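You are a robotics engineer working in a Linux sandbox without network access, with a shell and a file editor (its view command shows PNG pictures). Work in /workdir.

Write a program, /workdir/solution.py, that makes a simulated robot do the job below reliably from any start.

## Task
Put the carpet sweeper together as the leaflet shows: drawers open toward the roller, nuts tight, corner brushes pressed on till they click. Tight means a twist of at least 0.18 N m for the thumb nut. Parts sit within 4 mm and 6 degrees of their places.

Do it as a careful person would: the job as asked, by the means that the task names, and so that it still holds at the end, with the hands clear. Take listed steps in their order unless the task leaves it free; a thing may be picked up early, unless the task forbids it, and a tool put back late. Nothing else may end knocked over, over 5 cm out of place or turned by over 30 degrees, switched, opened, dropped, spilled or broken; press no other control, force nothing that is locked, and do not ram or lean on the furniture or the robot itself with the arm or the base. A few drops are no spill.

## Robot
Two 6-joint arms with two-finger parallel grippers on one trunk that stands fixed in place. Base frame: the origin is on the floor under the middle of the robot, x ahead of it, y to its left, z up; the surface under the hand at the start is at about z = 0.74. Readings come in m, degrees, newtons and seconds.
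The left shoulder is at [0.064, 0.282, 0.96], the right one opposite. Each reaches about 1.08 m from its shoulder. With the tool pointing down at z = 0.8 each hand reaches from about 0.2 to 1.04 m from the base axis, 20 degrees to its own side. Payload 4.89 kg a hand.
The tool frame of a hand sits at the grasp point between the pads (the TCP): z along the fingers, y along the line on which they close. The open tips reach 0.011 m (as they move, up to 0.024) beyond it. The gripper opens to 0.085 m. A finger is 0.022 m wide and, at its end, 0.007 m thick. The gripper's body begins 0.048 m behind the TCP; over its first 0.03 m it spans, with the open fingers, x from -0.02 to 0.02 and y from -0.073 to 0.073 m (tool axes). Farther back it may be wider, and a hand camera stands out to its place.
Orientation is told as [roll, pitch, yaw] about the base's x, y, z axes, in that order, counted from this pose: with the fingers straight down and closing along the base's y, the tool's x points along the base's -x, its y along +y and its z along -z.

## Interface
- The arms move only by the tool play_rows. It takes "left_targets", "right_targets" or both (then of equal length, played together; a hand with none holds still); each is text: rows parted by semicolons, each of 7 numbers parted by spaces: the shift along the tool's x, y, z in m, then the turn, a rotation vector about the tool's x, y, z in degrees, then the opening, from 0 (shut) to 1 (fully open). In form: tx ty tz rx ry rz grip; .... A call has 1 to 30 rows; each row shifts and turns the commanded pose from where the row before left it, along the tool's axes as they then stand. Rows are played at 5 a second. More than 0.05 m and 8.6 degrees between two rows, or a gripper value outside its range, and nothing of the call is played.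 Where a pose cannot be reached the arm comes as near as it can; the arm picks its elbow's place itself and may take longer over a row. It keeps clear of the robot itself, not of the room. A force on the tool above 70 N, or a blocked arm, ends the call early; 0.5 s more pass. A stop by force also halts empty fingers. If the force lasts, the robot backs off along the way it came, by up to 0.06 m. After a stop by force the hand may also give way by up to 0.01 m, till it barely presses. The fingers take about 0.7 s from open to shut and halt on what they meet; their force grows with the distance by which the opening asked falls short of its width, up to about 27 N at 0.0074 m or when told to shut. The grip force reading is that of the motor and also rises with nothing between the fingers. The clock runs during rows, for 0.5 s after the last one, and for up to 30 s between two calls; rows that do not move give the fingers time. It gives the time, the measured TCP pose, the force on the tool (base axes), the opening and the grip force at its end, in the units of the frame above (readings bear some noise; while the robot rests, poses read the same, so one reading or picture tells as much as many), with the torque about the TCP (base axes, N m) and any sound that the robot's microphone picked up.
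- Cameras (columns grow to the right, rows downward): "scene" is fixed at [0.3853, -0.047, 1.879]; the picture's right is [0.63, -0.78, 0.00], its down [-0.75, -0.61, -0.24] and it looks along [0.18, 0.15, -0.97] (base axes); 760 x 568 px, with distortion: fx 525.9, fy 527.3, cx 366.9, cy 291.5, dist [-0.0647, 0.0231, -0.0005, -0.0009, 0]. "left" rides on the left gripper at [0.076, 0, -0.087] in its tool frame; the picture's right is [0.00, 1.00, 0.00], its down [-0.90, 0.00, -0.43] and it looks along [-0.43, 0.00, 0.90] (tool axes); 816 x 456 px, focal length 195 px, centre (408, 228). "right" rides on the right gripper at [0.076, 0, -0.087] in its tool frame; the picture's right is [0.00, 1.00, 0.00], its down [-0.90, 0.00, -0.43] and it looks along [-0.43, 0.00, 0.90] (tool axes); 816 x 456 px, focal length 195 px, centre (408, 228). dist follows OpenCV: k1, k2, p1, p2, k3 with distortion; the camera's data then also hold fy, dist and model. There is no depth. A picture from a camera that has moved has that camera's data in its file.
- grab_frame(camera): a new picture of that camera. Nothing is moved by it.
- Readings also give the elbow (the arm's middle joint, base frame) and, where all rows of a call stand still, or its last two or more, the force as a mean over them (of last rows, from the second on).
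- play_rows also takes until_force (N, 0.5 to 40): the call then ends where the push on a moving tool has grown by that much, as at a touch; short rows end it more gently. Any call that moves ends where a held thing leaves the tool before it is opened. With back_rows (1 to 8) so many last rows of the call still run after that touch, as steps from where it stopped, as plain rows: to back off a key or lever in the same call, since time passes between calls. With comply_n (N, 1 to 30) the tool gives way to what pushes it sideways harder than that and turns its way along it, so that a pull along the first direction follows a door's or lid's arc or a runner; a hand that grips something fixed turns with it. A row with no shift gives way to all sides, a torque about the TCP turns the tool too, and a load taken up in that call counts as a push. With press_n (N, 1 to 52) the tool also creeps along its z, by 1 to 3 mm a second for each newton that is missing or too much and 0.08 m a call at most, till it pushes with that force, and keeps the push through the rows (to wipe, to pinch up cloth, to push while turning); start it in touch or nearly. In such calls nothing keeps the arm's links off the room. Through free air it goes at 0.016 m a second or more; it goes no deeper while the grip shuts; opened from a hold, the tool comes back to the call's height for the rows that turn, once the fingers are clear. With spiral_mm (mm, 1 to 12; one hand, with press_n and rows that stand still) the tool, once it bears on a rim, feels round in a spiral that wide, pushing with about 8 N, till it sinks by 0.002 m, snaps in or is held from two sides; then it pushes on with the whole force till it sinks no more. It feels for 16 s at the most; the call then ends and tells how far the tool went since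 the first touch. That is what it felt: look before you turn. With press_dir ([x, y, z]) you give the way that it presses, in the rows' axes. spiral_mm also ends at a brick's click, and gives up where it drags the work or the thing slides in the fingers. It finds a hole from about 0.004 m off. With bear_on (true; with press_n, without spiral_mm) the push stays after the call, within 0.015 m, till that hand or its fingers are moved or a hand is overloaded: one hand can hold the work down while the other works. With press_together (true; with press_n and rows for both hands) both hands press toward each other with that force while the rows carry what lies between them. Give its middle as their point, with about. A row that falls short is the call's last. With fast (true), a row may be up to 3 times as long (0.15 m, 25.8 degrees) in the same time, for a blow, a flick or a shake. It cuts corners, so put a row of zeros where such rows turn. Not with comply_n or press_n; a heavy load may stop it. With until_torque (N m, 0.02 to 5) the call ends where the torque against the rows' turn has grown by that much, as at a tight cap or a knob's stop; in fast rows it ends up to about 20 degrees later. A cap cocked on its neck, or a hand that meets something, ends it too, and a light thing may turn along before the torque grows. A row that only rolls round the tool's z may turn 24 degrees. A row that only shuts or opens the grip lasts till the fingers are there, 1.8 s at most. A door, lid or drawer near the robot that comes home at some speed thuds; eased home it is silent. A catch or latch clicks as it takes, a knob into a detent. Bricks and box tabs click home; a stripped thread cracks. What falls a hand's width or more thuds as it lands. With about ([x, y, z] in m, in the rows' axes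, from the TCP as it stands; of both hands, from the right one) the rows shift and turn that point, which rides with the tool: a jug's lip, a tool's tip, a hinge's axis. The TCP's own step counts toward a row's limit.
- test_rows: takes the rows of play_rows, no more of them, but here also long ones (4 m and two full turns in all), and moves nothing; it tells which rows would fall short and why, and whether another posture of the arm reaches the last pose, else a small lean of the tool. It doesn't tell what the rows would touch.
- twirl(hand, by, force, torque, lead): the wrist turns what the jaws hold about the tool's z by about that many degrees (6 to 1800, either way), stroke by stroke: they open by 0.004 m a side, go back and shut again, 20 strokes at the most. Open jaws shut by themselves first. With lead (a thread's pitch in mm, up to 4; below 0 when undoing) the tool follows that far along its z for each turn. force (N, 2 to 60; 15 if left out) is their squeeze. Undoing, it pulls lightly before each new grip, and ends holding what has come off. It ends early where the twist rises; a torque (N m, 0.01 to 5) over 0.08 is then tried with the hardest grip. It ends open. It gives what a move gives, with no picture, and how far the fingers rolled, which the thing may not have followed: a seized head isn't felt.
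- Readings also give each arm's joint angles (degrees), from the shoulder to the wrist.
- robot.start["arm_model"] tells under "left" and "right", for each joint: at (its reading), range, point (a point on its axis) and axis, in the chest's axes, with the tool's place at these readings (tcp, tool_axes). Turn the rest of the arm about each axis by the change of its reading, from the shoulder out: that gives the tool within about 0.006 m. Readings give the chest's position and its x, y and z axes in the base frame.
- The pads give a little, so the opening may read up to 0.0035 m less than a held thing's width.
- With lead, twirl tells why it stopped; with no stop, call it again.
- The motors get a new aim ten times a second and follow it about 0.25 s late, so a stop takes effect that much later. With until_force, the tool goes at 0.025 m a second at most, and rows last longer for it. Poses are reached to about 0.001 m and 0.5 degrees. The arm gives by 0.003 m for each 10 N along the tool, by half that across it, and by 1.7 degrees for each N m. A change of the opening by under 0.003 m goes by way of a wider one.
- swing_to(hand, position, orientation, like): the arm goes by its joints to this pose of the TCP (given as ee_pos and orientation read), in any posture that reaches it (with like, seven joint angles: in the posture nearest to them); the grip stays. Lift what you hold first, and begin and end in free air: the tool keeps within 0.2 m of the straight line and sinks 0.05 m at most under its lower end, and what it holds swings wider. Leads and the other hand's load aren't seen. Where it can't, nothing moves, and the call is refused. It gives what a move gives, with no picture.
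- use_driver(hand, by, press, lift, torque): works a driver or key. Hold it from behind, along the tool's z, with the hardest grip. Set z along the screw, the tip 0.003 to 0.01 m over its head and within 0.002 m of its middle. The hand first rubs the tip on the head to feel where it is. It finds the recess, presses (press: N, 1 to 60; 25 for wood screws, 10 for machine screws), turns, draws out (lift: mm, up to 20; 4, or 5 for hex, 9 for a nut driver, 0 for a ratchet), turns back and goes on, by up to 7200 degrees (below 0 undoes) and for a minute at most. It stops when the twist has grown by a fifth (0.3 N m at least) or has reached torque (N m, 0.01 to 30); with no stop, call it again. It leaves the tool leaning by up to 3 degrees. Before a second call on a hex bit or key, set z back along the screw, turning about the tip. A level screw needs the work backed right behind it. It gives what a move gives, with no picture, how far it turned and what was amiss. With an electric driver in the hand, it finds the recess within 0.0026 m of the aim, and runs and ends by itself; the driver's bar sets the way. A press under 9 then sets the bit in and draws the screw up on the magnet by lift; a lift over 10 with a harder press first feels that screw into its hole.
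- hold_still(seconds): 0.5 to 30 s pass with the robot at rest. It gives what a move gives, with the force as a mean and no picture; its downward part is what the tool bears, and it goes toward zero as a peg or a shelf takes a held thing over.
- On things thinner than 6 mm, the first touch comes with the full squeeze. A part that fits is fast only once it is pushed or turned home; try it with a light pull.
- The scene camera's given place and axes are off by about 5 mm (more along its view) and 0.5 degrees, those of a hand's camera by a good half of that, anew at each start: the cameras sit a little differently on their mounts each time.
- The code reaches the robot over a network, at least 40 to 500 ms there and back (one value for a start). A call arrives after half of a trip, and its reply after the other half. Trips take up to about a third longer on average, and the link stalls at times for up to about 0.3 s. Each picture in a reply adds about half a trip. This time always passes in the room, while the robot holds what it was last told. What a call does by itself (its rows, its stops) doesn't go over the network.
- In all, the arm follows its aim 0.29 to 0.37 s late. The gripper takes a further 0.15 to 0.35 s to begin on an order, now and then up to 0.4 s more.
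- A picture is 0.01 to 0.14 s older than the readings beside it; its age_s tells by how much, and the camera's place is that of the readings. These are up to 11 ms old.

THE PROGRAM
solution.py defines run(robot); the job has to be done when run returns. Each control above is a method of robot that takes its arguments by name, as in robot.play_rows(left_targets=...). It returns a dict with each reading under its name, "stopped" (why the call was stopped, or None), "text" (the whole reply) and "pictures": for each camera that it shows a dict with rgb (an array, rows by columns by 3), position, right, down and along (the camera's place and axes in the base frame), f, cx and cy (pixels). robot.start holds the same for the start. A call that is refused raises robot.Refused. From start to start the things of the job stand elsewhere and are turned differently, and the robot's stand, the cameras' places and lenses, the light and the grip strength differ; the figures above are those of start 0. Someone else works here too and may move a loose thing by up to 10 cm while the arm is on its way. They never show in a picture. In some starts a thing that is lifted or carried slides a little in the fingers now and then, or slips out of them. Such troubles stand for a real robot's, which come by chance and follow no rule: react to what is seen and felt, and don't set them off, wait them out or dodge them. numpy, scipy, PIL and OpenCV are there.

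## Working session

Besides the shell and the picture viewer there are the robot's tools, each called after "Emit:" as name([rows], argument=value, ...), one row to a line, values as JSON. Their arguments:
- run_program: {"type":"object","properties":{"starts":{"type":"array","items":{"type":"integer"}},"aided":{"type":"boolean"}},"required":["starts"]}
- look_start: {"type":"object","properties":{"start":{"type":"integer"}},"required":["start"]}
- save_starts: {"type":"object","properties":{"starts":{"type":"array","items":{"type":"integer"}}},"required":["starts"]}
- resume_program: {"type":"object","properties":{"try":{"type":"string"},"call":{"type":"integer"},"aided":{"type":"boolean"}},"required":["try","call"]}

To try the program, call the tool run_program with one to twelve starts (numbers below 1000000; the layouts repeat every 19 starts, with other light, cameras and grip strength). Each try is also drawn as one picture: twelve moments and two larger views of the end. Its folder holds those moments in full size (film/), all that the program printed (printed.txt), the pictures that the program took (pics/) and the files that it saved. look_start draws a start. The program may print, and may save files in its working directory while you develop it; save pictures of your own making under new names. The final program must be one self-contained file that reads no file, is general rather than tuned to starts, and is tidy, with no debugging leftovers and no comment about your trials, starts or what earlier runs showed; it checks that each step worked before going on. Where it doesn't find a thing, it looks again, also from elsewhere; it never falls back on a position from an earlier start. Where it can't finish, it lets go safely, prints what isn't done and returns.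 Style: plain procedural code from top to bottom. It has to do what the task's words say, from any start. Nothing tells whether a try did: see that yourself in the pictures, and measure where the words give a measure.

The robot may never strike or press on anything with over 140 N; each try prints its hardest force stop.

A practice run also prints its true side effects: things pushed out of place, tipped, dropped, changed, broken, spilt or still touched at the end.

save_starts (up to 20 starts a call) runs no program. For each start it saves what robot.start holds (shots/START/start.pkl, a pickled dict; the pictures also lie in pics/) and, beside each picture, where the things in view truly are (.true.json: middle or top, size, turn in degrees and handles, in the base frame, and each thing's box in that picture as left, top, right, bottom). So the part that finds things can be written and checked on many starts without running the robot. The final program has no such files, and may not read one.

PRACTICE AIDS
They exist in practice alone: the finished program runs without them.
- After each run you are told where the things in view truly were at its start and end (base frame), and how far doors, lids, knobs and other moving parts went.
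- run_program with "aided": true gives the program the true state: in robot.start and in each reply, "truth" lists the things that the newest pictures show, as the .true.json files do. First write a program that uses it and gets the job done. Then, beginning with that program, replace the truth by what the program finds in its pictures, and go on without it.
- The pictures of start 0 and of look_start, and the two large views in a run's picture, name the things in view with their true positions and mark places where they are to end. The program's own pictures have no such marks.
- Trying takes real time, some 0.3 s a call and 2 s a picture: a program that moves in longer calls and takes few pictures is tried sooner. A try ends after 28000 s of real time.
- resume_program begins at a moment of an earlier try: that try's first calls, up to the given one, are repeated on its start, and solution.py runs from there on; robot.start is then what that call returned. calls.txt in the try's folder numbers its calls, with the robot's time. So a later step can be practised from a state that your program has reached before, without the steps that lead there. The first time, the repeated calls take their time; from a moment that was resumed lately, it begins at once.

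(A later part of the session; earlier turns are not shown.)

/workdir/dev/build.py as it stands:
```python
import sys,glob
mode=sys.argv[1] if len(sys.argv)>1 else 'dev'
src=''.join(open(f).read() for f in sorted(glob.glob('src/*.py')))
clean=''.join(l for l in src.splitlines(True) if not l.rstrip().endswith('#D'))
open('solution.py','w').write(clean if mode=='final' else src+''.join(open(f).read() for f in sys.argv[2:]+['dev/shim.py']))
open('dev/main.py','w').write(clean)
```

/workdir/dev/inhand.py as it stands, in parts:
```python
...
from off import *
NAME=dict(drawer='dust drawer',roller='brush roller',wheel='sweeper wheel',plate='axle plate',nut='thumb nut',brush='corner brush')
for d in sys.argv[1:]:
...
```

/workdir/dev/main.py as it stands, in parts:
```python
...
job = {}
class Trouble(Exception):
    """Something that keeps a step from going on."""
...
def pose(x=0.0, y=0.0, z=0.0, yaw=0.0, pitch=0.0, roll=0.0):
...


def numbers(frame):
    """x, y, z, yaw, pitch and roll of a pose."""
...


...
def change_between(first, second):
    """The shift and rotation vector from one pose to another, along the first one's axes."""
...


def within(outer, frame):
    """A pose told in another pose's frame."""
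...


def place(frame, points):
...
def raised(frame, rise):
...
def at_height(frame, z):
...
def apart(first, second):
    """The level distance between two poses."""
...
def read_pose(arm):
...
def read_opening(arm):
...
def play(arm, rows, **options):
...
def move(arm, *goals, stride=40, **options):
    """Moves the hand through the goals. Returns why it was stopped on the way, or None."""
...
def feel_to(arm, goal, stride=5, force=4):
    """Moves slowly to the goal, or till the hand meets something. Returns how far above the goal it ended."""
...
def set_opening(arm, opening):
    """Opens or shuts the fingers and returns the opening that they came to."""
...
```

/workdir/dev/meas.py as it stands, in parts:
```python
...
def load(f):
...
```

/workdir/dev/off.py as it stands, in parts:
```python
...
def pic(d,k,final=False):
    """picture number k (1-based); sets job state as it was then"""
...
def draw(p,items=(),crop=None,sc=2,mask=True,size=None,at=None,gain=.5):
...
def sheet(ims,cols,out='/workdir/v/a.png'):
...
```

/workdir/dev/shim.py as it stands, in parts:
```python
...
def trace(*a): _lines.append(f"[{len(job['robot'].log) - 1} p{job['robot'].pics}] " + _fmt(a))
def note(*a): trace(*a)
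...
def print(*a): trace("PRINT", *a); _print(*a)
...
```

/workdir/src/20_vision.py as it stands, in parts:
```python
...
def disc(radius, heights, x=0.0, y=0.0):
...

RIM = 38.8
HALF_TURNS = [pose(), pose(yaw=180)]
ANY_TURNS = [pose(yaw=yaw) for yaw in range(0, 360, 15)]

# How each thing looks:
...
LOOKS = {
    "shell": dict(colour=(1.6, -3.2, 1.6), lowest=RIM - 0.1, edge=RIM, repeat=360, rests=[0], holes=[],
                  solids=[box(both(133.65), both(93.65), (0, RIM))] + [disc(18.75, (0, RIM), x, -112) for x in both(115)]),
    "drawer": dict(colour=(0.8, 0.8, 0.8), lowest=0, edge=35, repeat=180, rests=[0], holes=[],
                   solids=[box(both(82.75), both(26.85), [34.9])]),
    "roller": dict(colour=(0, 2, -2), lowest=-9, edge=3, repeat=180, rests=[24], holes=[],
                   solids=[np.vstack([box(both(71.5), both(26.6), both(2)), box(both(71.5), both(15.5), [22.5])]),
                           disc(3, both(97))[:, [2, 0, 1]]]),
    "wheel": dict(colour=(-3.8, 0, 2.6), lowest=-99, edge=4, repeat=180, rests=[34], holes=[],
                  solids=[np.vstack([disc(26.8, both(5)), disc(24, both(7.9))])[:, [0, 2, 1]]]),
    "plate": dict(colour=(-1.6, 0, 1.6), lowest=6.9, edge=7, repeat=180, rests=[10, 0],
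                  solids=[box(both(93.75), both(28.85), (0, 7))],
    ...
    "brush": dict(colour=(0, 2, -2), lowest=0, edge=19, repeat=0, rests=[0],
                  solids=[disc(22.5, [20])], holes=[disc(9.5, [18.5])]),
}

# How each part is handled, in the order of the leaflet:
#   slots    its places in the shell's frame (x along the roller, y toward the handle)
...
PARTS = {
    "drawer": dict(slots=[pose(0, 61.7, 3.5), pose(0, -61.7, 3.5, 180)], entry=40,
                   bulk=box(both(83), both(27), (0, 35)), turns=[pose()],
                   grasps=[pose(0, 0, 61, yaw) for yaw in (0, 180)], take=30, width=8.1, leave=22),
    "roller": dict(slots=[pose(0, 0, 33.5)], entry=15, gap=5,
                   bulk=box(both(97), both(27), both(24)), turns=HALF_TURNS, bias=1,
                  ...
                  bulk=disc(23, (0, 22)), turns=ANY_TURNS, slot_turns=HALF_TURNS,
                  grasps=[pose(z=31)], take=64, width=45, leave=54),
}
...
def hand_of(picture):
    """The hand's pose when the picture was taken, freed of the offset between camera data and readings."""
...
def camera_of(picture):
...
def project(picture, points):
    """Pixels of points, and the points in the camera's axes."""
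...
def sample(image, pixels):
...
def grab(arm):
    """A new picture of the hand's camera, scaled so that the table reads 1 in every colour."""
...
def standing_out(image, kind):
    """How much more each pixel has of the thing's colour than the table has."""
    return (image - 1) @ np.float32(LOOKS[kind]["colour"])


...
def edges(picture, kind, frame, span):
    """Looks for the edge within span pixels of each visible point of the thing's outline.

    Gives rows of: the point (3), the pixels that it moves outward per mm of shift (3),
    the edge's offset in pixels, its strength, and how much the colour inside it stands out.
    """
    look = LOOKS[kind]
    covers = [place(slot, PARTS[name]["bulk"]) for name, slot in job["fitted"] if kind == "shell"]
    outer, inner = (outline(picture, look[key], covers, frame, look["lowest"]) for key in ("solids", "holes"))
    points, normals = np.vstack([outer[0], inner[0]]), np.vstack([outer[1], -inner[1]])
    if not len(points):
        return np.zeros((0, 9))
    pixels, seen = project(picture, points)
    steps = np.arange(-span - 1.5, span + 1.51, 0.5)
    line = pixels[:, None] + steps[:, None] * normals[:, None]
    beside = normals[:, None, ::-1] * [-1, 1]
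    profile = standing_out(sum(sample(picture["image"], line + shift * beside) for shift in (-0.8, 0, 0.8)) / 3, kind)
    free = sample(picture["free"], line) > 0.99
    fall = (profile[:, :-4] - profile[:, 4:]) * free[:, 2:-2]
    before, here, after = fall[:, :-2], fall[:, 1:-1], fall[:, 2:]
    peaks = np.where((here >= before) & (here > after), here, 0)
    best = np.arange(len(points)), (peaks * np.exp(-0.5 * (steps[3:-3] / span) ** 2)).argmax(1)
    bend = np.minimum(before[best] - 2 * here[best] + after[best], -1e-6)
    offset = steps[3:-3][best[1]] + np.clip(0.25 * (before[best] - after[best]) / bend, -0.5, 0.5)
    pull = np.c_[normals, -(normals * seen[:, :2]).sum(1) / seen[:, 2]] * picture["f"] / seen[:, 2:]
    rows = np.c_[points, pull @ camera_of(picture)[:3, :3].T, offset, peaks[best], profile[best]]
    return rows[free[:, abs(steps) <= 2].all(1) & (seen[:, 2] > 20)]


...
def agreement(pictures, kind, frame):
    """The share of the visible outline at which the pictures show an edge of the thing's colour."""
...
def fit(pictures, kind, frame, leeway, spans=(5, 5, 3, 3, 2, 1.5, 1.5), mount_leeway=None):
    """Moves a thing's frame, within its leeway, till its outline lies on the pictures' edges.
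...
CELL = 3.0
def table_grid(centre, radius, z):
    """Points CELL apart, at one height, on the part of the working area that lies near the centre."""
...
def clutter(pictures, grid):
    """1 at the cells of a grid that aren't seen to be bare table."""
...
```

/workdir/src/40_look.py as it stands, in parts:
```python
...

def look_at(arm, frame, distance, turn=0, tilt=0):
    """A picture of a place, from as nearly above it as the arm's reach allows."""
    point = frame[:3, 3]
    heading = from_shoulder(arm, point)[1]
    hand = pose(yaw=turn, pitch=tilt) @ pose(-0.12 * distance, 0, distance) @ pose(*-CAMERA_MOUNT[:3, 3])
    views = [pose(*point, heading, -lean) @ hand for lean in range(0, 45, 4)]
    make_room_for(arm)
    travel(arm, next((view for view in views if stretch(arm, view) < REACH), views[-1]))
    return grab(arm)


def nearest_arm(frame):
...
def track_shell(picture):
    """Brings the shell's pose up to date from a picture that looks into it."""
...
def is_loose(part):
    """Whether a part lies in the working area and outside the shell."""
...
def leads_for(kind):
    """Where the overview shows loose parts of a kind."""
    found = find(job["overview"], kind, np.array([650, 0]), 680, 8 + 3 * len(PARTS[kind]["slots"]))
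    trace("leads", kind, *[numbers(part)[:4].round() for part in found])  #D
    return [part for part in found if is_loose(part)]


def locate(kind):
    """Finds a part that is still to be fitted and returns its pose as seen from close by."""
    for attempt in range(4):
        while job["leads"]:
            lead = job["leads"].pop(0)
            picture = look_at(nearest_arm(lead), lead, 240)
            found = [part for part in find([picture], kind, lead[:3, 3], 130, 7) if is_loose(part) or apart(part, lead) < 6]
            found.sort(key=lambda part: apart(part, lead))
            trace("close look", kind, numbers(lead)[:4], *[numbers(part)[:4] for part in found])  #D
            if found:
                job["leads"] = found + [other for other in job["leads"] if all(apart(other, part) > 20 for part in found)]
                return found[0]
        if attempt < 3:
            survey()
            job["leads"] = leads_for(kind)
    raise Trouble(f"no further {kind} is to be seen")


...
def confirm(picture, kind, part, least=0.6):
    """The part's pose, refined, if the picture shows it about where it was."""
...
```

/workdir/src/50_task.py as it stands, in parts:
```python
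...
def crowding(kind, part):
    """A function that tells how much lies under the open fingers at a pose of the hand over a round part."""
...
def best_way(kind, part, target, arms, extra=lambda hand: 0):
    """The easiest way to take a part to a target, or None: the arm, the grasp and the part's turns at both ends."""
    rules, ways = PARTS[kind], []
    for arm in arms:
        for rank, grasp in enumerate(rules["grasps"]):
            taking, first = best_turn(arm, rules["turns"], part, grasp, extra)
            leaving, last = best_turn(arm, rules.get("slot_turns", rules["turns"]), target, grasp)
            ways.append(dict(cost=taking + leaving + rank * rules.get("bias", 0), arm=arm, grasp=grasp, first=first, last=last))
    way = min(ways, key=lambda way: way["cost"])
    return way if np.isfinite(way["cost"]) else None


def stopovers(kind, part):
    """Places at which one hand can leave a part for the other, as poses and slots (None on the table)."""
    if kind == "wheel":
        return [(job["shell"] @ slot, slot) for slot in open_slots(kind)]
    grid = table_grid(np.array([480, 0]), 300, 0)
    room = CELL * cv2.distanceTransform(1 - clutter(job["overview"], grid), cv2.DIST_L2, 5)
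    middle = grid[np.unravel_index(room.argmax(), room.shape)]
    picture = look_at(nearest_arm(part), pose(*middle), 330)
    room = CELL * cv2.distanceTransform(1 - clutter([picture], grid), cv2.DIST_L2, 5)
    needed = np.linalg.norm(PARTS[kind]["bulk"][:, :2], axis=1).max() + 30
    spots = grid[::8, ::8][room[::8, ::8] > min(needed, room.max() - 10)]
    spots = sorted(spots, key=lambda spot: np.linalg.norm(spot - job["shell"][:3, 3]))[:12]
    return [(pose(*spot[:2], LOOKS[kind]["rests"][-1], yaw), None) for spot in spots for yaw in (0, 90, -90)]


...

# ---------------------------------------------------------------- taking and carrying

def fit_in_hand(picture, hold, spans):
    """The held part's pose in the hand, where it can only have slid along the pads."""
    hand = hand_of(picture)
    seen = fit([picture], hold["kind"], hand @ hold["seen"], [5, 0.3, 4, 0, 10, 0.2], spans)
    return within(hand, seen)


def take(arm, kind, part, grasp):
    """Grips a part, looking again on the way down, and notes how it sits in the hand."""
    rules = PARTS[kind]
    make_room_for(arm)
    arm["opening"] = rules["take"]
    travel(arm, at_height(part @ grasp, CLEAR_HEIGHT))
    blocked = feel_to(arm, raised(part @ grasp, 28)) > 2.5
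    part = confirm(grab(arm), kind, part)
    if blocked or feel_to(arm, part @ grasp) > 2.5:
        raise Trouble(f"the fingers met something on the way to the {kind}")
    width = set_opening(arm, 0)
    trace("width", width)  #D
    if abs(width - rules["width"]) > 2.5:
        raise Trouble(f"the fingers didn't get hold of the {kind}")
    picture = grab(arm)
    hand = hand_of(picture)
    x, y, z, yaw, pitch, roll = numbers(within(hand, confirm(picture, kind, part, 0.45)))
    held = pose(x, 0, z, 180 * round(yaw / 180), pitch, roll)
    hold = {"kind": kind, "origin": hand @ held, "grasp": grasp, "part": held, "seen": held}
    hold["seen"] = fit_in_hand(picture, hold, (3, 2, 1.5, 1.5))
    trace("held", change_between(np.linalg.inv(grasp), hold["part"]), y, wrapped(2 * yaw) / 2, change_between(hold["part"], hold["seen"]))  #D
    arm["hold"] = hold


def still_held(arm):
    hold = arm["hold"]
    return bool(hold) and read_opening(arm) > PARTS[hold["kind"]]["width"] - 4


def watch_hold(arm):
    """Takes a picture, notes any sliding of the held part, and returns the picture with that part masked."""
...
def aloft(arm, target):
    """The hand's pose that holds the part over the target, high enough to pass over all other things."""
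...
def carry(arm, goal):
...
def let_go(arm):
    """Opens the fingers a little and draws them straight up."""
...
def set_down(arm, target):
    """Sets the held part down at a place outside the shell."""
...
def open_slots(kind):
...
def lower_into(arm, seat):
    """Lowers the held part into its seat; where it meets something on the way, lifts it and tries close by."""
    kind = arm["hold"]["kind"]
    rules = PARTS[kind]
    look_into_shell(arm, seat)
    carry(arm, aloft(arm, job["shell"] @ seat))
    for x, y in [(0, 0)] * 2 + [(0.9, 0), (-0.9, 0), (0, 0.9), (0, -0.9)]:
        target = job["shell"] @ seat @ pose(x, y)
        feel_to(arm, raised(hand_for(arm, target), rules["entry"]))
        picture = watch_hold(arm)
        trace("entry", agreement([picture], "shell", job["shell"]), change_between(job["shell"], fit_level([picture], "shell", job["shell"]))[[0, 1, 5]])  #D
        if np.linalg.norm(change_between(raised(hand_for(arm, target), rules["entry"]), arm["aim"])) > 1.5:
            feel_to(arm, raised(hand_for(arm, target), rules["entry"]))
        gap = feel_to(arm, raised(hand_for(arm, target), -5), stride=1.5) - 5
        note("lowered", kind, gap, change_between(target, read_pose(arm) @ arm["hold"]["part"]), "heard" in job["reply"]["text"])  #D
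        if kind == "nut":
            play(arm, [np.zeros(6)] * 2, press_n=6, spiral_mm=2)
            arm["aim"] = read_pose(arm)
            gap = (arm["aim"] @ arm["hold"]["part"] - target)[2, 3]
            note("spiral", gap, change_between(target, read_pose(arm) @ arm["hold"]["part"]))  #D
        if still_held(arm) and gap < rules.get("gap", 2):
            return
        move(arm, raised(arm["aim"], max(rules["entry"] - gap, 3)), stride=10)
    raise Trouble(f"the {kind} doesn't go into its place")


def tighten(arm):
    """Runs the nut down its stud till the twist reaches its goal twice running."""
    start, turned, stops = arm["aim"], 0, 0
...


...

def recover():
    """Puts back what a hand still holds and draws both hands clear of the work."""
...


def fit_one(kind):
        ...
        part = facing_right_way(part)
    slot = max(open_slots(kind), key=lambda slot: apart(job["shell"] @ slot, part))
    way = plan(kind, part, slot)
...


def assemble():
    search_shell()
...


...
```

```bash
cd /workdir && sed -n '3,40p' runs/014_start0/trace.txt | grep -v "confirm\|entry\|] shell\|width" | cut -c1-175; echo; grep -v "confirm\|] shell\|width" runs/014_start5/trace.txt | awk '/leads wheel/{f=1} f' | cut -c1-175 | sed -n '1,42p'; cd dev; python3 - <<'E'
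from off import *
ims=[]
for d,ks in (('014_start0',(108,109,110,111)),('014_start0',(112,122,123,125))):
    h=pic(d,ks[2])['hold']
    for k in ks:
        p=pic(d,k); ims.append(draw(p,[('brush',M.hand_of(p)@h['seen'])],sc=2,crop=(330,150,486,300)))
sheet(ims,4)
E
```

```text
[66 p20] leads drawer [604. 348. -0. 85.] [690. 339. 0. 95.]
[69 p21] close look drawer [604.3 347.9 -0. 84.8] [604.5 347.8 0. 84.7] [689.2 338.3 0. 95. ]
[72 p22] drawer side 0.81
[72 p22] plan drawer [604.1 347.7 0. -95.3] left [84.7 -0. ] [464.9 -44.6 64.5 3.1 0. ] direct
[79 p24] held [-0.1 0. -0.1 0. 0.1 -0. ] 0.21 -0.06 [-0.1 -0.2 0.4 0. 0.1 -0.1]
[83 p25] in hand drawer [-0.2 -0.1 -0. 0. 0.1 -0.1] 0.25 0.95 0.96 0.96 8.00
[86 p26] in hand drawer [ 0.1 -0. -2.1 -0. -0.1 -0.1] 0.74 0.94 0.95 0.96 8.00
[90 p27] in hand drawer [ 0. -0.1 -2.3 0. -0. -0.1] 0.84 0.86 0.95 0.95 8.00
[90 p27] slid drawer [ 0. -0.1 -2.3 0. -0. -0.1]
[92 p27] lowered drawer -0.28 [ 0.2 0.1 -0.3 0. 0.1 0.1] False
[97 p28] seated drawer [ 0.5 -0.6 0.5 0. -0. 0. ] 1.00
[100 p29] close look drawer [689.2 338.3 0. 95. ] [689.6 338.9 0. 95. ]
[103 p30] drawer side 0.80
[103 p30] plan drawer [688.7 338.2 0. -84.8] left [-84.8 -0. ] [458.3 78.6 64.5 3.1 0. ] direct
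[110 p32] held [-0.3 0. 0.4 0. -0.3 0. ] -0.01 0.03 [ 0.1 -0. 0.1 0. -0.2 0. ]
[114 p33] in hand drawer [ 0. 0. -0.1 -0. -0. -0.1] 0.14 0.90 0.90 0.90 8.10
[116 p33] STOP play_rows stopped in row 10 (left hand): the held thing left the tool; the commanded pose is now the measured one
[116 p33] PRINT Trying again: the left hand was stopped: stopped in row 10 (left hand): the held thing left the tool; the commanded pose is now the measured one.
[119 p34] close look drawer [523.5 265.3 0. 0. ] [570.7 339.3 0. 94.6]
[122 p35] drawer side 0.82
[122 p35] plan drawer [570.1 339.3 0. -85.4] left [-85.4 0. ] [458.3 78.6 64.5 3.1 0. ] direct
[129 p37] held [-0.8 0. -0.9 0. 0.1 -0. ] 0.08 -0.03 [ 0.1 0.1 0.4 -0. -0.2 -0. ]
[133 p38] in hand drawer [ 0.1 -0.8 -4.6 0. -0.3 0. ] 1.94 0.59 0.93 0.93 8.00

[157 p43] leads wheel [895. 239. 34. 179.] [896. 82. 34. 179.] [896. 135. 34. 180.] [896. 187. 34. 179.]
[160 p44] close look wheel [895.3 239. 34. 179. ] [895.8 238.6 34. 0.3] [895.8 186.6 34. 179.1] [896. 134.5 34. 178.7]
[160 p44] plan wheel [895.8 238.6 34. 0.3] left [0.3 0. ] [ 673.1 -239.4 68.7 -0.1 -12. ] direct
[167 p46] held [-0.1 0. 0.1 0. 0.3 -0. ] -0.07 0.13 [ 0.3 -0.1 -0.4 0. 1.5 0. ]
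[171 p47] in hand wheel [-0.3 0.1 0.4 -0. 1.9 -0. ] 0.16 1.00 1.00 1.00 16.10
[174 p48] in hand wheel [-1.1 0.2 1.3 -0. -0.6 -0. ] 0.42 0.58 0.67 0.67 16.10
[178 p49] in hand wheel [ 0.1 0.1 -0.2 -0. 1.6 -0. ] 0.10 0.79 0.75 0.55 16.10
[178 p49] entry 0.97 [-0. -0.5 -0.1]
[179 p49] lowered wheel 2.95 [ 0.5 -0.4 2.9 -0. 0.3 0.1] False
[184 p50] seated wheel [-0.1 0.6 0.2 0. 0. 0.4] 0.54
[187 p51] close look wheel [895.8 186.6 34. 179.1] [896.1 186.7 34. 0.2] [896.2 134.7 34. 179.1] [896.2 82.6 34. 178.5]
[187 p51] plan wheel [896.1 186.7 34. 0.2] left [0.2 0. ] [680.5 -25.6 69.5 -0.2 -0. ] relay
[194 p53] held [-0. 0. 0.3 -0.2 -0.2 -0. ] -0.04 -1.06 [ 0.3 0.1 -0.4 0. 1.2 -0. ]
[198 p54] in hand wheel [-0.4 0.1 0.5 -0. 1.6 -0. ] 0.16 1.00 1.00 1.00 16.00
[201 p55] in hand wheel [ 0.2 0.1 -0.2 -0. -0.1 -0. ] 0.14 0.91 0.91 0.91 16.00
[205 p56] in hand wheel [-0.3 0. 0. 0. -0.6 -0. ] 0.20 0.55 0.58 0.42 16.00
[205 p56] entry 0.87 [-0.7 0.5 0. ]
[206 p56] lowered wheel 0.11 [-0.7 0.7 0.1 0. 0. -0.1] False
[213 p57] close look wheel [680.6 -25.3 34. -0.1]
[218 p58] close look wheel [896.2 134.7 34. 179.1] [896. 134.9 34. 0.2] [896.2 82.9 34. 179.2]
[218 p58] plan wheel [896. 134.9 34. 0.2] left [0.2 0. ] [680.6 -25.3 69.5 -0.1 -0. ] relay
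[225 p60] held [-0.4 0. 0.1 -0.1 -0. -0. ] 0.09 -0.33 [ 0.5 0.1 -0.5 0. 1.3 -0. ]
[229 p61] in hand wheel [-0.5 0.1 0.5 -0. 1.5 -0. ] 0.19 1.00 1.00 1.00 16.00
[232 p62] in hand wheel [-0. 0.1 0. -0. -0.1 -0. ] 0.16 0.92 0.92 0.92 16.00
[236 p63] in hand wheel [ 0. 0.1 -0. -0. -0.3 -0. ] 0.07 0.71 0.71 0.71 16.00
[236 p63] entry 0.99 [-0.3 0.5 0. ]
[238 p63] lowered wheel 53.68 [ 0.4 0.1 53.7 -0.1 -0.1 0.2] False
[241 p64] in hand wheel [ 0.3 0.1 -0.3 0. -0.6 -0. ] 0.13 0.71 0.75 0.75 16.00
[241 p64] entry 0.98 [-0.2 0.6 0. ]
[243 p64] lowered wheel 53.68 [ 0.4 -0.2 53.7 -0. -0.1 0.1] False
[246 p65] in hand wheel [ 0. 0.1 -0.1 0. -0.3 -0. ] 0.09 0.71 0.71 0.71 16.00
[246 p65] entry 0.99 [-0.4 0.4 -0. ]
[248 p65] lowered wheel 53.78 [-0.2 0. 53.8 -0. -0.2 0.1] False
[251 p66] in hand wheel [-0. 0.1 -0. 0. -0.5 -0. ] 0.09 0.75 0.75 0.75 16.00
[251 p66] entry 0.97 [-0.4 0.5 -0. ]
[253 p66] lowered wheel 53.48 [ 1.3 0.2 53.5 -0. -0.1 0.1] False
[256 p67] in hand wheel [ 0.1 0. -0.2 -0. -0.3 0. ] 0.06 0.71 0.71 0.71 16.00
[256 p67] entry 0.97 [-0.4 0.5 -0. ]
[258 p67] lowered wheel 53.58 [ 0. -0.7 53.6 0.4 0.2 -0.1] False
[261 p68] in hand wheel [ 0. 0.1 -0. -0. -0.7 -0. ] 0.11 0.75 0.79 0.79 16.00
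[261 p68] entry 0.96 [-0.5 0.5 -0. ]
[263 p68] lowered wheel 53.98 [ 0.1 0.7 54. 0.3 0.1 -0.1] False
```

View /workdir/v/a.png

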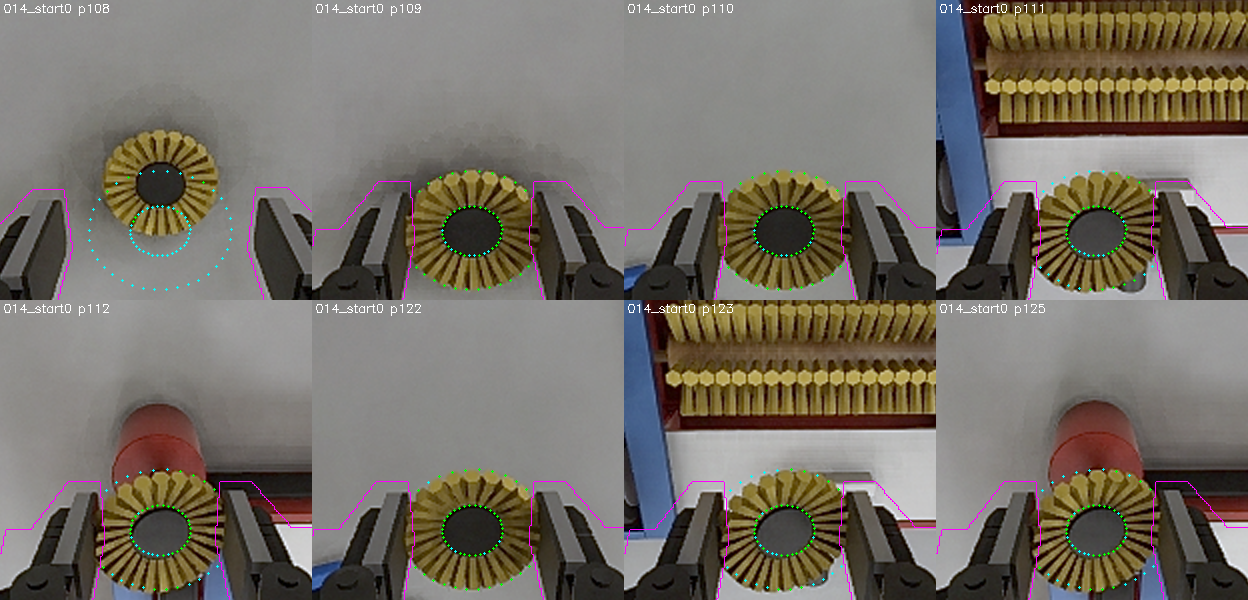

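```bash
cd /workdir && python3 - <<'E'
import pickle,collections
log,tags=pickle.load(open('runs/014_start0/log.pkl','rb'))
t=0;S=collections.Counter();N=collections.Counter()
for i,(n,kw,r) in enumerate(log):
    if 'time' in r and n!='grab_frame':
        k=n+(' guard' if 'until_force' in kw else '')+(' spiral' if 'spiral_mm' in kw else '')
        S[k]+=r['time']-t;N[k]+=1
        if n=='twirl': print(i,round(r['time']-t,1),r.get('strokes'),end='; ')
        t=r['time']
print();print({k:(N[k],round(v)) for k,v in S.items()})
print(log[363][2]['text'][:900])
E
python3 - <<'E'
p='/workdir/src/20_vision.py'; s=open(p).read()
s=s.replace('''    return (image - 1) @ np.float32(LOOKS[kind]["colour"])''','''    weights = np.float32(LOOKS[kind]["colour"])
    return (image @ weights[:, :3].T + weights[:, 3]).min(-1)''')
s=s.replace('colour=(1.6, -3.2, 1.6)','colour=RED').replace('colour=(0.8, 0.8, 0.8)','colour=WHITE').replace('colour=(0, 2, -2)','colour=YELLOW').replace('colour=(-3.8, 0, 2.6)','colour=DARK_GREY').replace('colour=(-1.6, 0, 1.6)','colour=BLUE')
s=s.replace('''RIM = 38.8
''','''RIM = 38.8
RED, YELLOW, BLUE = [(1.6, -3.2, 1.6, 0)], [(0, 2, -2, 0)], [(-1.6, 0, 1.6, 0)]
WHITE, DARK_GREY = [(0.8, 0.8, 0.8, -2.4)], [(-0.4, -0.4, -0.4, 1.2), (-3.6, 0, 6, 0)]
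''')
s=s.replace('''peaks = np.where((here >= before) & (here > after), here, 0)''','''peaks = np.where((here >= before) & (here > after) & (profile[:, :-6] > 0.12), here, 0)''')
open(p,'w').write(s)
E
cp dev/main.py dev/main_old.py; python3 dev/build.py dev; cd dev; cat > /tmp/t.py <<'E'
from off import *
import main_old as O
for d,ks in (('014_start5',(44,45,46,47,48,49,50,51,52,53,55,56,57,63)),('014_start0',(49,50,51,53,54,55,62,69,76)),('013_start1',(53,54,56,57))):
  for k in ks:
    p=pic(d,k); O.job.update(M.job); out=[]
    T=[t for t in p['truth'] if t['name']=='sweeper wheel']
    C=M.camera_of(p)[:3,3]
    t=min(T,key=lambda t:np.linalg.norm(1000*np.array(t['centre'])-M.TABLE-C))
    F=M.pose(*(1000*np.array(t['centre'])-M.TABLE),t['yaw'])
    for X in (O,M):
        G=X.fit([p],'wheel',F,[3,3,.5,0,0,2]); out.append('%s %.2f'%(M.change_between(F,G)[[0,1,5]].round(1),X.agreement([p],'wheel',G)))
    print(d,k,F[2,3].round(),*out,sep=' | ')
E
PYTHONPATH=. python3 /tmp/t.py
```

```text
363 54.3 6; 365 54.4 6; 367 55.5 6; 369 16.4 2; 371 14.0 2; 412 54.2 6; 414 55.4 6; 416 54.2 6; 418 14.0 2; 420 14.8 2; 
{'start': (1, 0), 'play_rows': (180, 628), 'play_rows guard': (92, 297), 'play_rows spiral': (2, 11), 'twirl': (10, 387)}
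time: 714.1
left_ee_pos: [0.4289, 0.4802, 1.0387]
left_orientation: [-0.1, 0.0, -0.2]
left_ft_force: [0.0, 0.4, -0.2]
left_mean force: [0.09, -0.13, -0.11]
left_ft_torque: [0.0, 0.0, 0.01]
left_opening: 0.0259
left_gripper_force: 0.0
left_joint angles: [-30.4, -18.4, 0.0, 120.5, 102.1, 89.9, -30.6]
left_elbow: [-0.0531, 0.3454, 1.3615]
right_ee_pos: [0.3541, 0.0105, 0.8169]
right_orientation: [0.9, -0.5, 34.0]
right_ft_force: [-0.7, -0.3, -0.7]
right_mean force: [0.03, -0.38, 0.02]
right_ft_torque: [0.03, -0.02, -0.02]
right_opening: 0.0371
right_gripper_force: 0.0
right_joint angles: [40.4, 20.5, 0.0, 119.5, 140.6, 89.2, 6.4]
right_elbow: [0.1698, -0.3189, 1.3562]
chest position: [0.0, 0.0001, 0.96]
chest axes: [[1.0, 0.0, 0.0], [0.0, 1.0, 0.0], [0.0, 0.0, 1.0]]
fingers rolled: 720.0
strokes: 6Traceback (most recent call last):
  File "/tmp/t.py", line 1, in <module>
    from off import *
  File "/workdir/dev/off.py", line 2, in <module>
    import sys,pickle,glob,numpy as np,cv2,os,json
ModuleNotFoundError: No module named 'cv2'
```

```bash
cd /workdir/dev; cp /tmp/t.py t.py; python3 t.py
```

```text
014_start5 | 44 | 34.0 | [ 0.2 -0.6  0.3] 0.93 | [-1.2 -2.  -0.1] 0.78
014_start5 | 45 | 34.0 | [ 0.7 -0.6  0.2] 0.95 | [-0.7 -1.   0.2] 0.67
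014_start5 | 46 | 34.0 | [ 0.5  0.  -0.2] 0.83 | [-0.3 -0.1 -0.3] 0.70
014_start5 | 47 | 107.0 | [ 0.3 -0.   0. ] 1.00 | [-0.7  0.1  0.3] 0.91
014_start5 | 48 | 126.0 | [0.6 0.2 0.2] 0.54 | [1.8 0.5 0.2] 0.58
014_start5 | 49 | 48.0 | [-0.  -0.2 -0.5] 0.79 | [ 1.3 -0.7 -0. ] 0.36
014_start5 | 50 | 34.0 | [0.4 0.  0.4] 0.50 | [0.4 0.3 0.8] 0.52
014_start5 | 51 | 34.0 | [-0.1  0.3  0.1] 0.96 | [-1.3 -1.2  0.2] 0.73
014_start5 | 52 | 34.0 | [ 0.  -0.   0.2] 0.98 | [-1.  -0.6  0. ] 0.62
014_start5 | 53 | 34.0 | [ 0.2  0.  -0.5] 0.88 | [-0.6 -0.8  0.3] 0.83
014_start5 | 55 | 122.0 | [ 0.1 -0.2 -0.3] 0.92 | [-0.7 -0.3 -0.5] 0.70
014_start5 | 56 | 50.0 | [ 0.2 -1.2  0.6] 0.54 | [-0.  -0.6 -0.4] 0.72
014_start5 | 57 | 34.0 | [ 2.2 -2.7 -1.6] 0.54 | [-0.5 -1.2  0.5] 0.64
014_start5 | 63 | 87.0 | [-0.1  0.2 -0. ] 0.75 | [ 2.4 -0.3 -0.2] 0.57
014_start0 | 49 | 34.0 | [0.  0.1 0.2] 0.98 | [-1.4  0.  -0.7] 0.47
014_start0 | 50 | 34.0 | [0.3 0.  0.1] 0.95 | [-1.  -0.8  1.3] 0.69
014_start0 | 51 | 34.0 | [0.8 0.1 0. ] 0.91 | [-0.4 -0.2 -0.1] 0.90
014_start0 | 53 | 122.0 | [ 0.2 -0.   0. ] 1.00 | [-0.2  0.9 -0.4] 0.52
014_start0 | 54 | 49.0 | [0.4 0.4 0.3] 0.74 | [0.5 0.2 0.2] 0.73
014_start0 | 55 | 34.0 | [0.  0.5 0.1] 0.60 | [-0.4  0.7  0.7] 0.66
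014_start0 | 62 | 34.0 | [0.6 0.1 0.2] 0.61 | [ 0.7  0.2 -0.4] 0.67
014_start0 | 69 | 34.0 | [ 0.4 -0.1 -0.6] 0.57 | [0.6 0.3 0.3] 0.65
014_start0 | 76 | 34.0 | [ 0.7 -0.5  0.6] 0.67 | [ 0.8 -0.4  0.7] 0.50
013_start1 | 53 | 34.0 | [ 0.5 -0.5  0.6] 0.77 | [-0.5 -0.9  0.7] 0.78
013_start1 | 54 | 107.0 | [ 0.1 -0.7  0.4] 0.96 | [-0.9 -0.8  0.4] 0.61
013_start1 | 56 | 107.0 | [ 0.6 -0.3 -0.6] 0.91 | [ 0.8 -1.2 -0.1] 0.43
013_start1 | 57 | 49.0 | [-0.2  0.2  0.1] 0.55 | [0.2 0.3 0. ] 0.50
```

```bash
cd /workdir/dev; cat > t2.py <<'E'
from off import *
ims=[]
for d,ks in (('014_start5',(50,57)),('014_start0',(55,62,76,69))):
  for k in ks:
    p=pic(d,k)
    T=[t for t in p['truth'] if t['name']=='sweeper wheel']
    C=M.camera_of(p)[:3,3]
    t=min(T,key=lambda t:np.linalg.norm(1000*np.array(t['centre'])-M.TABLE-C))
    F=M.pose(*(1000*np.array(t['centre'])-M.TABLE),t['yaw'])
    g=lambda pts: M.sample(p['image'],M.project(p,M.place(F,pts))[0][None])[0]
    print(d,k,'tyre',g([(26.8*np.sin(a),0,26.8*np.cos(a)) for a in np.radians([-50,0,50])]).round(2).tolist(),'beside',g([(12,13,0),(-12,-13,0),(0,12,3),(0,-12,3)]).astype(float).round(2).tolist())
    ims.append(draw(p,[],sc=4,size=(100,100),at=F[:3,3]))
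sheet(ims,3)
E
python3 t2.py | sed 's/0000[0-9]*//g; s/9999[0-9]*//g'
```

```text
014_start5 50 tyre [[0.18, 0.18, 0.15], [0.28, 0.3, 0.28], [0.23, 0.23, 0.23]] beside [[0.31, 0.29, 0.31], [0.11, 0.01, 0.0], [0.31, 0.32, 0.31], [0.93, 0.94, 0.99]]
014_start5 57 tyre [[0.17, 0.15, 0.15], [0.27, 0.27, 0.27], [0.21, 0.20, 0.20]] beside [[0.04, 0.01, 0.0], [0.14, 0.02, 0.02], [0.44, 0.42, 0.41], [0.85, 0.86, 0.9]]
014_start0 55 tyre [[0.2, 0.18, 0.17], [0.34, 0.33, 0.33], [0.25, 0.23, 0.23]] beside [[0.29, 0.05, 0.02], [0.13, 0.04, 0.03], [0.38, 0.37, 0.36], [0.82, 0.81, 0.86]]
014_start0 62 tyre [[0.2, 0.18, 0.18], [0.34, 0.33, 0.34], [0.25, 0.25, 0.25]] beside [[0.28, 0.06, 0.03], [0.13, 0.02, 0.02], [1.03, 1.09, 1.2], [0.74, 0.75, 0.78]]
014_start0 76 tyre [[0.2, 0.18, 0.18], [0.28, 0.27, 0.25], [0.27, 0.25, 0.25]] beside [[0.09, 0.02, 0.01], [0.3, 0.29, 0.28], [0.39, 0.37, 0.36], [0.29, 0.28, 0.28]]
014_start0 69 tyre [[0.21, 0.18, 0.17], [0.27, 0.27, 0.27], [0.25, 0.25, 0.25]] beside [[0.18, 0.09, 0.08], [0.26, 0.25, 0.25], [0.5, 0.5, 0.48], [0.29, 0.28, 0.28]]
```

View /workdir/v/a.png

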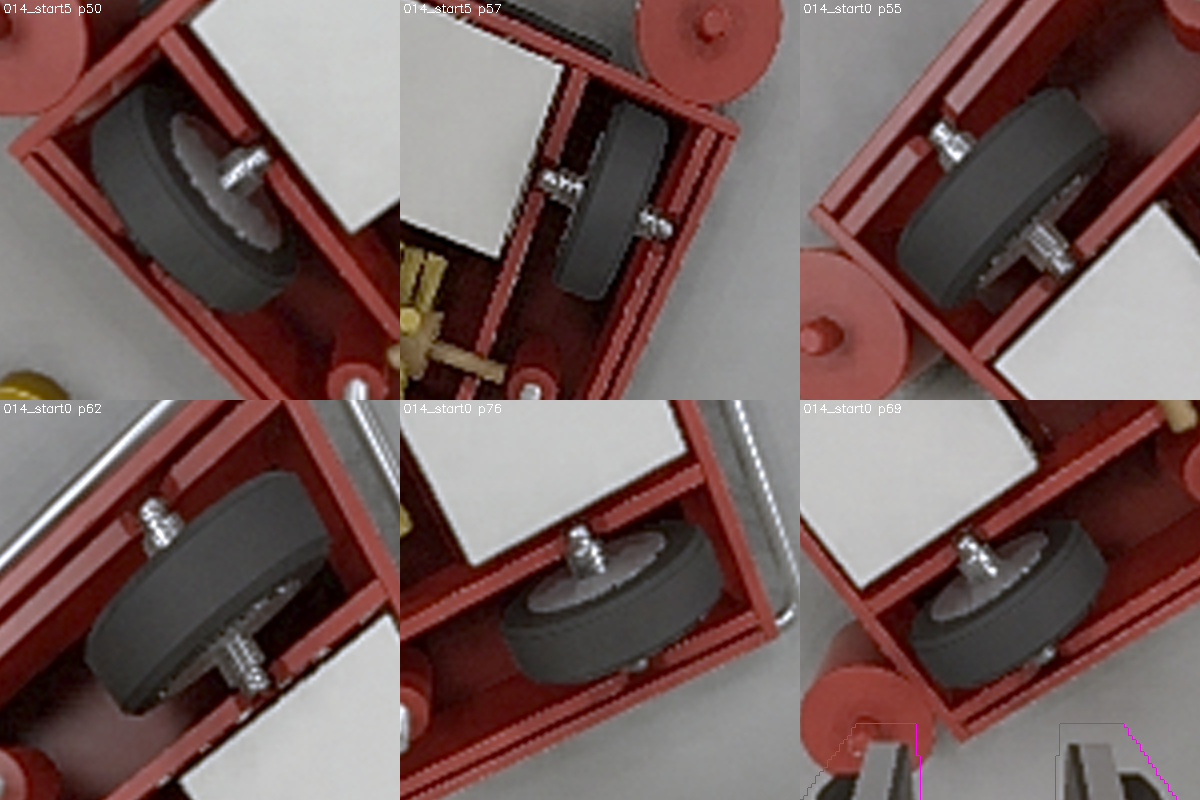

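```bash
cd /workdir && python3 - <<'E'
p='src/20_vision.py'; s=open(p).read()
s=s.replace('''    weights = np.float32(LOOKS[kind]["colour"])
    return (image @ weights[:, :3].T + weights[:, 3]).min(-1)''','''    *weights, offset = LOOKS[kind]["colour"]
    return image @ np.float32(weights) + offset''')
s=s.replace('''RED, YELLOW, BLUE = [(1.6, -3.2, 1.6, 0)], [(0, 2, -2, 0)], [(-1.6, 0, 1.6, 0)]
WHITE, DARK_GREY = [(0.8, 0.8, 0.8, -2.4)], [(-0.4, -0.4, -0.4, 1.2), (-3.6, 0, 6, 0)]
''','''RED, YELLOW, BLUE = (1.6, -3.2, 1.6, 0), (0, 2, -2, 0), (-1.6, 0, 1.6, 0)
WHITE, DARK_GREY, GREY_ON_RED = (0.8, 0.8, 0.8, -2.4), (-3.8, 0, 2.6, 1.2), (-1.4, 2.2, 2.2, -0.1)
''')
s=s.replace('''                  solids=[disc(22.5, [20])], holes=[disc(9.5, [18.5])]),
}
''','''                  solids=[disc(22.5, [20])], holes=[disc(9.5, [18.5])]),
}
LOOKS["seated wheel"] = {**LOOKS["wheel"], "colour": GREY_ON_RED}
''')
s=s.replace('take=64, width=45, leave=54)','take=64, width=45, squeeze=41.5, leave=54)')
open(p,'w').write(s)

p='src/40_look.py'; s=open(p).read()
s=s.replace('''def look_at(arm, frame, distance, turn=0, tilt=0):''','''def look_at(arm, frame, distance, turn=0, tilt=0):''')
s=s.replace('if is_loose(part) or apart(part, lead) < 6]','if is_loose(part)]')
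open(p,'w').write(s)

p='src/50_task.py'; s=open(p).read()
a=s.index('def stopovers'); b=s.index('# ---------------------------------------------------------------- taking and carrying')
s=s[:a]+'''def free_spots(arm, kind):
    """Poses on the bare table, near the shell, at which a part can be left."""
    grid = table_grid(np.array([480, 0]), 300, 0)
    room = CELL * cv2.distanceTransform(1 - clutter(job["overview"], grid), cv2.DIST_L2, 5)
    picture = look_at(arm, pose(*grid[np.unravel_index(room.argmax(), room.shape)]), 330)
    room = CELL * cv2.distanceTransform(1 - clutter([picture], grid), cv2.DIST_L2, 5)
    needed = np.linalg.norm(PARTS[kind]["bulk"][:, :2], axis=1).max() + 30
    spots = grid[::8, ::8][room[::8, ::8] > min(needed, room.max() - 10)]
    spots = sorted(spots, key=lambda spot: np.linalg.norm(spot - job["shell"][:3, 3]))[:12]
    return [pose(*spot[:2], LOOKS[kind]["rests"][-1], yaw) for spot in spots for yaw in (0, 90, -90)]


def plan(kind, part):
    """The next move for a loose part: into the farthest slot that one hand can take it to.

    If there is none, the part goes to a spot from which the other hand can take it on. A wheel
    can't be left on the table, so one that is already in the shell makes room for it instead.
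    """
    shell, arms, under = job["shell"], job["arms"], crowding(kind, part)
    slots = sorted(open_slots(kind), key=lambda slot: -apart(shell @ slot, part))
    for slot in slots:
        way = best_way(kind, part, shell @ slot, arms, under)
        if way:
            return {**way, "slot": slot}
    relays = []
    if kind == "wheel":
        for source in (slot for name, slot in job["fitted"] if name == kind):
            way = best_way(kind, shell @ source, shell @ slots[0], arms)
            if way and best_way(kind, part, shell @ source, arms):
                relays.append({**way, "slot": slots[0], "source": source})
    else:
        for spot in free_spots(nearest_arm(part), kind):
            way, onward = best_way(kind, part, spot, arms, under), best_way(kind, spot, shell @ slots[0], arms)
            if way and onward:
                relays.append({**way, "cost": way["cost"] + onward["cost"], "spot": spot})
    if not relays:
        raise Trouble(f"no hand can take the {kind} to its place")
    return min(relays, key=lambda way: way["cost"])


'''+s[b:]
s=s.replace('''arm=arm, grasp=grasp, first=first, last=last))''','''arm=arm, grasp=grasp, part=part @ first, turn=last))''')
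s=s.replace('''    seen = fit([picture], hold["kind"], hand @ hold["seen"], [5, 0.3, 4, 0, 10, 0.2], spans)''','''    roll = 10 if hold["kind"] == "brush" else 0
    seen = fit([picture], hold["kind"], hand @ hold["seen"], [2, 0.3, 5, roll, 8, 0.2], spans)''')
s=s.replace('''    part = confirm(grab(arm), kind, part)
    if blocked''','''    loose = is_loose(part)
    part = confirm(grab(arm), kind, part) if loose else part
    if blocked''')
s=s.replace('''numbers(within(hand, confirm(picture, kind, part, 0.45)))''','''numbers(within(hand, confirm(picture, kind, part, 0.45) if loose else part))''')
s=s.replace('width = set_opening(arm, 0)','width = set_opening(arm, rules.get("squeeze", 0))')
s=s.replace('''read_opening(arm) > PARTS[hold["kind"]]["width"] - 4''','''read_opening(arm) > max(PARTS[hold["kind"]]["width"] - 4, arm["opening"] + 0.8)''')
s=s.replace('''        if kind == "nut":
            play(arm''','''        if kind == "nut" and rules["gap"] <= gap < 11:
            play(arm''')
a=s.index('def tighten'); b=s.index('def recover')
s=s[:a]+'''def tighten(arm, seat):
    """Runs the nut down its stud till the twist reaches its goal twice running."""
    centre = (arm["aim"] @ arm["hold"]["part"])[:2, 3]
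    grip = at_height(pose(*centre, 0, numbers(arm["aim"])[3]), (seat @ arm["hold"]["grasp"])[2, 3])
    turns, stops = 0, 0
    for _ in range(9):
        job["reply"] = reply = job["robot"].twirl(hand=arm["name"], by=720, lead=1.0, torque=0.25)
        arm["aim"], arm["opening"] = read_pose(arm), read_opening(arm)
        note("twirl", reply["stopped"], reply.get("fingers rolled"), change_between(grip, arm["aim"]))  #D
        turns += reply["fingers rolled"] / 360
        stops = stops + 1 if "torque asked" in (reply["stopped"] or "") else 0
        move(arm, raised(grip, max(6 - turns, 1.5)))
        if stops == 2:
            return
    raise Trouble("the nut doesn't get tight")


def is_seated(arm, kind, slot):
    """Looks whether a part lies in its slot."""
    picture = look_at(arm, raised(job["shell"] @ pose(*slot[:2, 3] * 0.8), RIM), 185)
    job["fitted"].append((kind, slot))
    track_shell(picture)
    job["fitted"].pop()
    target, looks = job["shell"] @ slot, "seated wheel" if kind == "wheel" else kind
    seen = fit([picture], looks, target, [3, 3, 0.5, 0, 0, 2 if LOOKS[kind]["repeat"] else 0])
    note("seated", kind, change_between(target, seen), agreement([picture], looks, seen))  #D
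    return True


'''+s[b:]
a=s.index('    slot = max(open_slots(kind), key'); b=s.index('def assemble')
s=s[:a]+'''    way = plan(kind, part)
    arm = way["arm"]
    note("plan", kind, numbers(way["part"])[:4], arm["name"], numbers(way["part"] @ way["grasp"])[3:5], numbers(way.get("spot", job["shell"] @ way.get("slot", pose())) @ way["turn"] @ way["grasp"])[:5], [k for k in ("spot", "source") if k in way])  #D
    take(arm, kind, way["part"], way["grasp"])
    if "source" in way:
        job["fitted"] = [entry for entry in job["fitted"] if entry[1] is not way["source"]]
    else:
        job["leads"].pop(0)
    feel_to(arm, raised(arm["aim"], 15), force=15)
    carry(arm, aloft(arm, arm["hold"]["origin"]))
    watch_hold(arm)
    if "spot" in way:
        set_down(arm, way["spot"] @ way["turn"])
        return
    lower_into(arm, way["slot"] @ way["turn"])
    if kind == "nut":
        tighten(arm, job["shell"] @ way["slot"])
    let_go(arm)
    if is_seated(arm, kind, way["slot"]):
        job["fitted"].append((kind, way["slot"]))


'''+s[b:]
open(p,'w').write(s)
E
python3 dev/build.py dev; cd dev; sed -i 's/for X in (O,M):/for X,K in ((O,"wheel"),(M,"wheel"),(M,"seated wheel")):/; s/X.fit(\[p\],.wheel.,/X.fit([p],K,/; s/X.agreement(\[p\],.wheel.,/X.agreement([p],K,/' t.py; python3 t.py
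```

```text
014_start5 | 44 | 34.0 | [ 0.2 -0.6  0.3] 0.93 | [ 0.2 -0.6  0.3] 0.93 | [-2.  -2.4  0.5] 0.76
014_start5 | 45 | 34.0 | [ 0.7 -0.6  0.2] 0.95 | [ 0.7 -0.6  0.2] 0.95 | [-1.4 -2.6  1.1] 0.76
014_start5 | 46 | 34.0 | [ 0.5  0.  -0.2] 0.83 | [ 0.5  0.  -0.2] 0.83 | [-0.8 -0.4 -0.2] 0.57
014_start5 | 47 | 107.0 | [ 0.3 -0.   0. ] 1.00 | [ 0.3 -0.   0. ] 1.00 | [ 1.2 -1.5  0. ] 0.52
014_start5 | 48 | 126.0 | [0.6 0.2 0.2] 0.54 | [0.6 0.2 0.2] 0.54 | [1.6 0.7 0.2] 0.46
014_start5 | 49 | 48.0 | [-0.  -0.2 -0.5] 0.79 | [-0.  -0.2 -0.5] 0.79 | [ 0.6 -0.3 -0.1] 0.36
014_start5 | 50 | 34.0 | [0.4 0.  0.4] 0.50 | [0.3 0.2 0.5] 0.48 | [0.2 0.7 0.1] 0.54
014_start5 | 51 | 34.0 | [-0.1  0.3  0.1] 0.96 | [-0.1  0.3  0.1] 0.96 | [-1.9 -1.7  0.5] 0.69
014_start5 | 52 | 34.0 | [ 0.  -0.   0.2] 0.98 | [ 0.  -0.   0.2] 0.98 | [-2.2 -1.9  1.1] 0.79
014_start5 | 53 | 34.0 | [ 0.2  0.  -0.5] 0.88 | [ 0.2  0.  -0.5] 0.88 | [ 1.7 -0.3 -0.1] 0.58
014_start5 | 55 | 122.0 | [ 0.1 -0.2 -0.3] 0.92 | [ 0.1 -0.2 -0.3] 0.92 | [-1.3 -1.8 -0.2] 0.83
014_start5 | 56 | 50.0 | [ 0.2 -1.2  0.6] 0.54 | [ 0.2 -1.2  0.6] 0.54 | [ 0.2 -0.5 -0.7] 0.83
014_start5 | 57 | 34.0 | [ 2.2 -2.7 -1.6] 0.54 | [ 2.2 -2.7 -1.6] 0.54 | [-0.4 -0.8 -0.1] 0.81
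014_start5 | 63 | 87.0 | [-0.1  0.2 -0. ] 0.75 | [-0.1  0.2 -0. ] 0.75 | [ 2.3 -0.5 -0.1] 0.52
014_start0 | 49 | 34.0 | [0.  0.1 0.2] 0.98 | [0.  0.1 0.2] 0.98 | [-1.9 -1.9 -0. ] 0.72
014_start0 | 50 | 34.0 | [0.3 0.  0.1] 0.95 | [0.3 0.  0.1] 0.95 | [-1.9 -1.5  1.5] 0.83
014_start0 | 51 | 34.0 | [0.8 0.1 0. ] 0.91 | [0.8 0.1 0. ] 0.91 | [-1.  -0.4  0. ] 0.62
014_start0 | 53 | 122.0 | [ 0.2 -0.   0. ] 1.00 | [ 0.2 -0.   0. ] 1.00 | [ 1.4 -1.3 -0.7] 0.74
014_start0 | 54 | 49.0 | [0.4 0.4 0.3] 0.74 | [0.4 0.4 0.3] 0.74 | [0.7 0.1 0. ] 0.91
014_start0 | 55 | 34.0 | [0.  0.5 0.1] 0.60 | [0.  0.5 0.1] 0.60 | [-0.3  0.6  0.5] 0.74
014_start0 | 62 | 34.0 | [0.6 0.1 0.2] 0.61 | [0.6 0.1 0.2] 0.61 | [ 0.7  0.3 -0.7] 0.69
014_start0 | 69 | 34.0 | [ 0.4 -0.1 -0.6] 0.57 | [ 0.5 -0.  -0.5] 0.57 | [0.6 0.4 0.2] 0.83
014_start0 | 76 | 34.0 | [ 0.7 -0.5  0.6] 0.67 | [ 0.7 -0.5  0.6] 0.67 | [ 0.6 -0.3  0. ] 0.69
013_start1 | 53 | 34.0 | [ 0.5 -0.5  0.6] 0.77 | [ 0.5 -0.5  0.6] 0.77 | [-1.2 -0.4 -0.6] 0.83
013_start1 | 54 | 107.0 | [ 0.1 -0.7  0.4] 0.96 | [ 0.1 -0.7  0.4] 0.96 | [0.9 1.  0.2] 0.52
013_start1 | 56 | 107.0 | [ 0.6 -0.3 -0.6] 0.91 | [ 0.6 -0.3 -0.6] 0.91 | [ 1.1 -1.  -0.1] 0.68
013_start1 | 57 | 49.0 | [-0.2  0.2  0.1] 0.55 | [-0.2  0.2  0.1] 0.55 | [-0.3  0.3 -0. ] 0.50
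```

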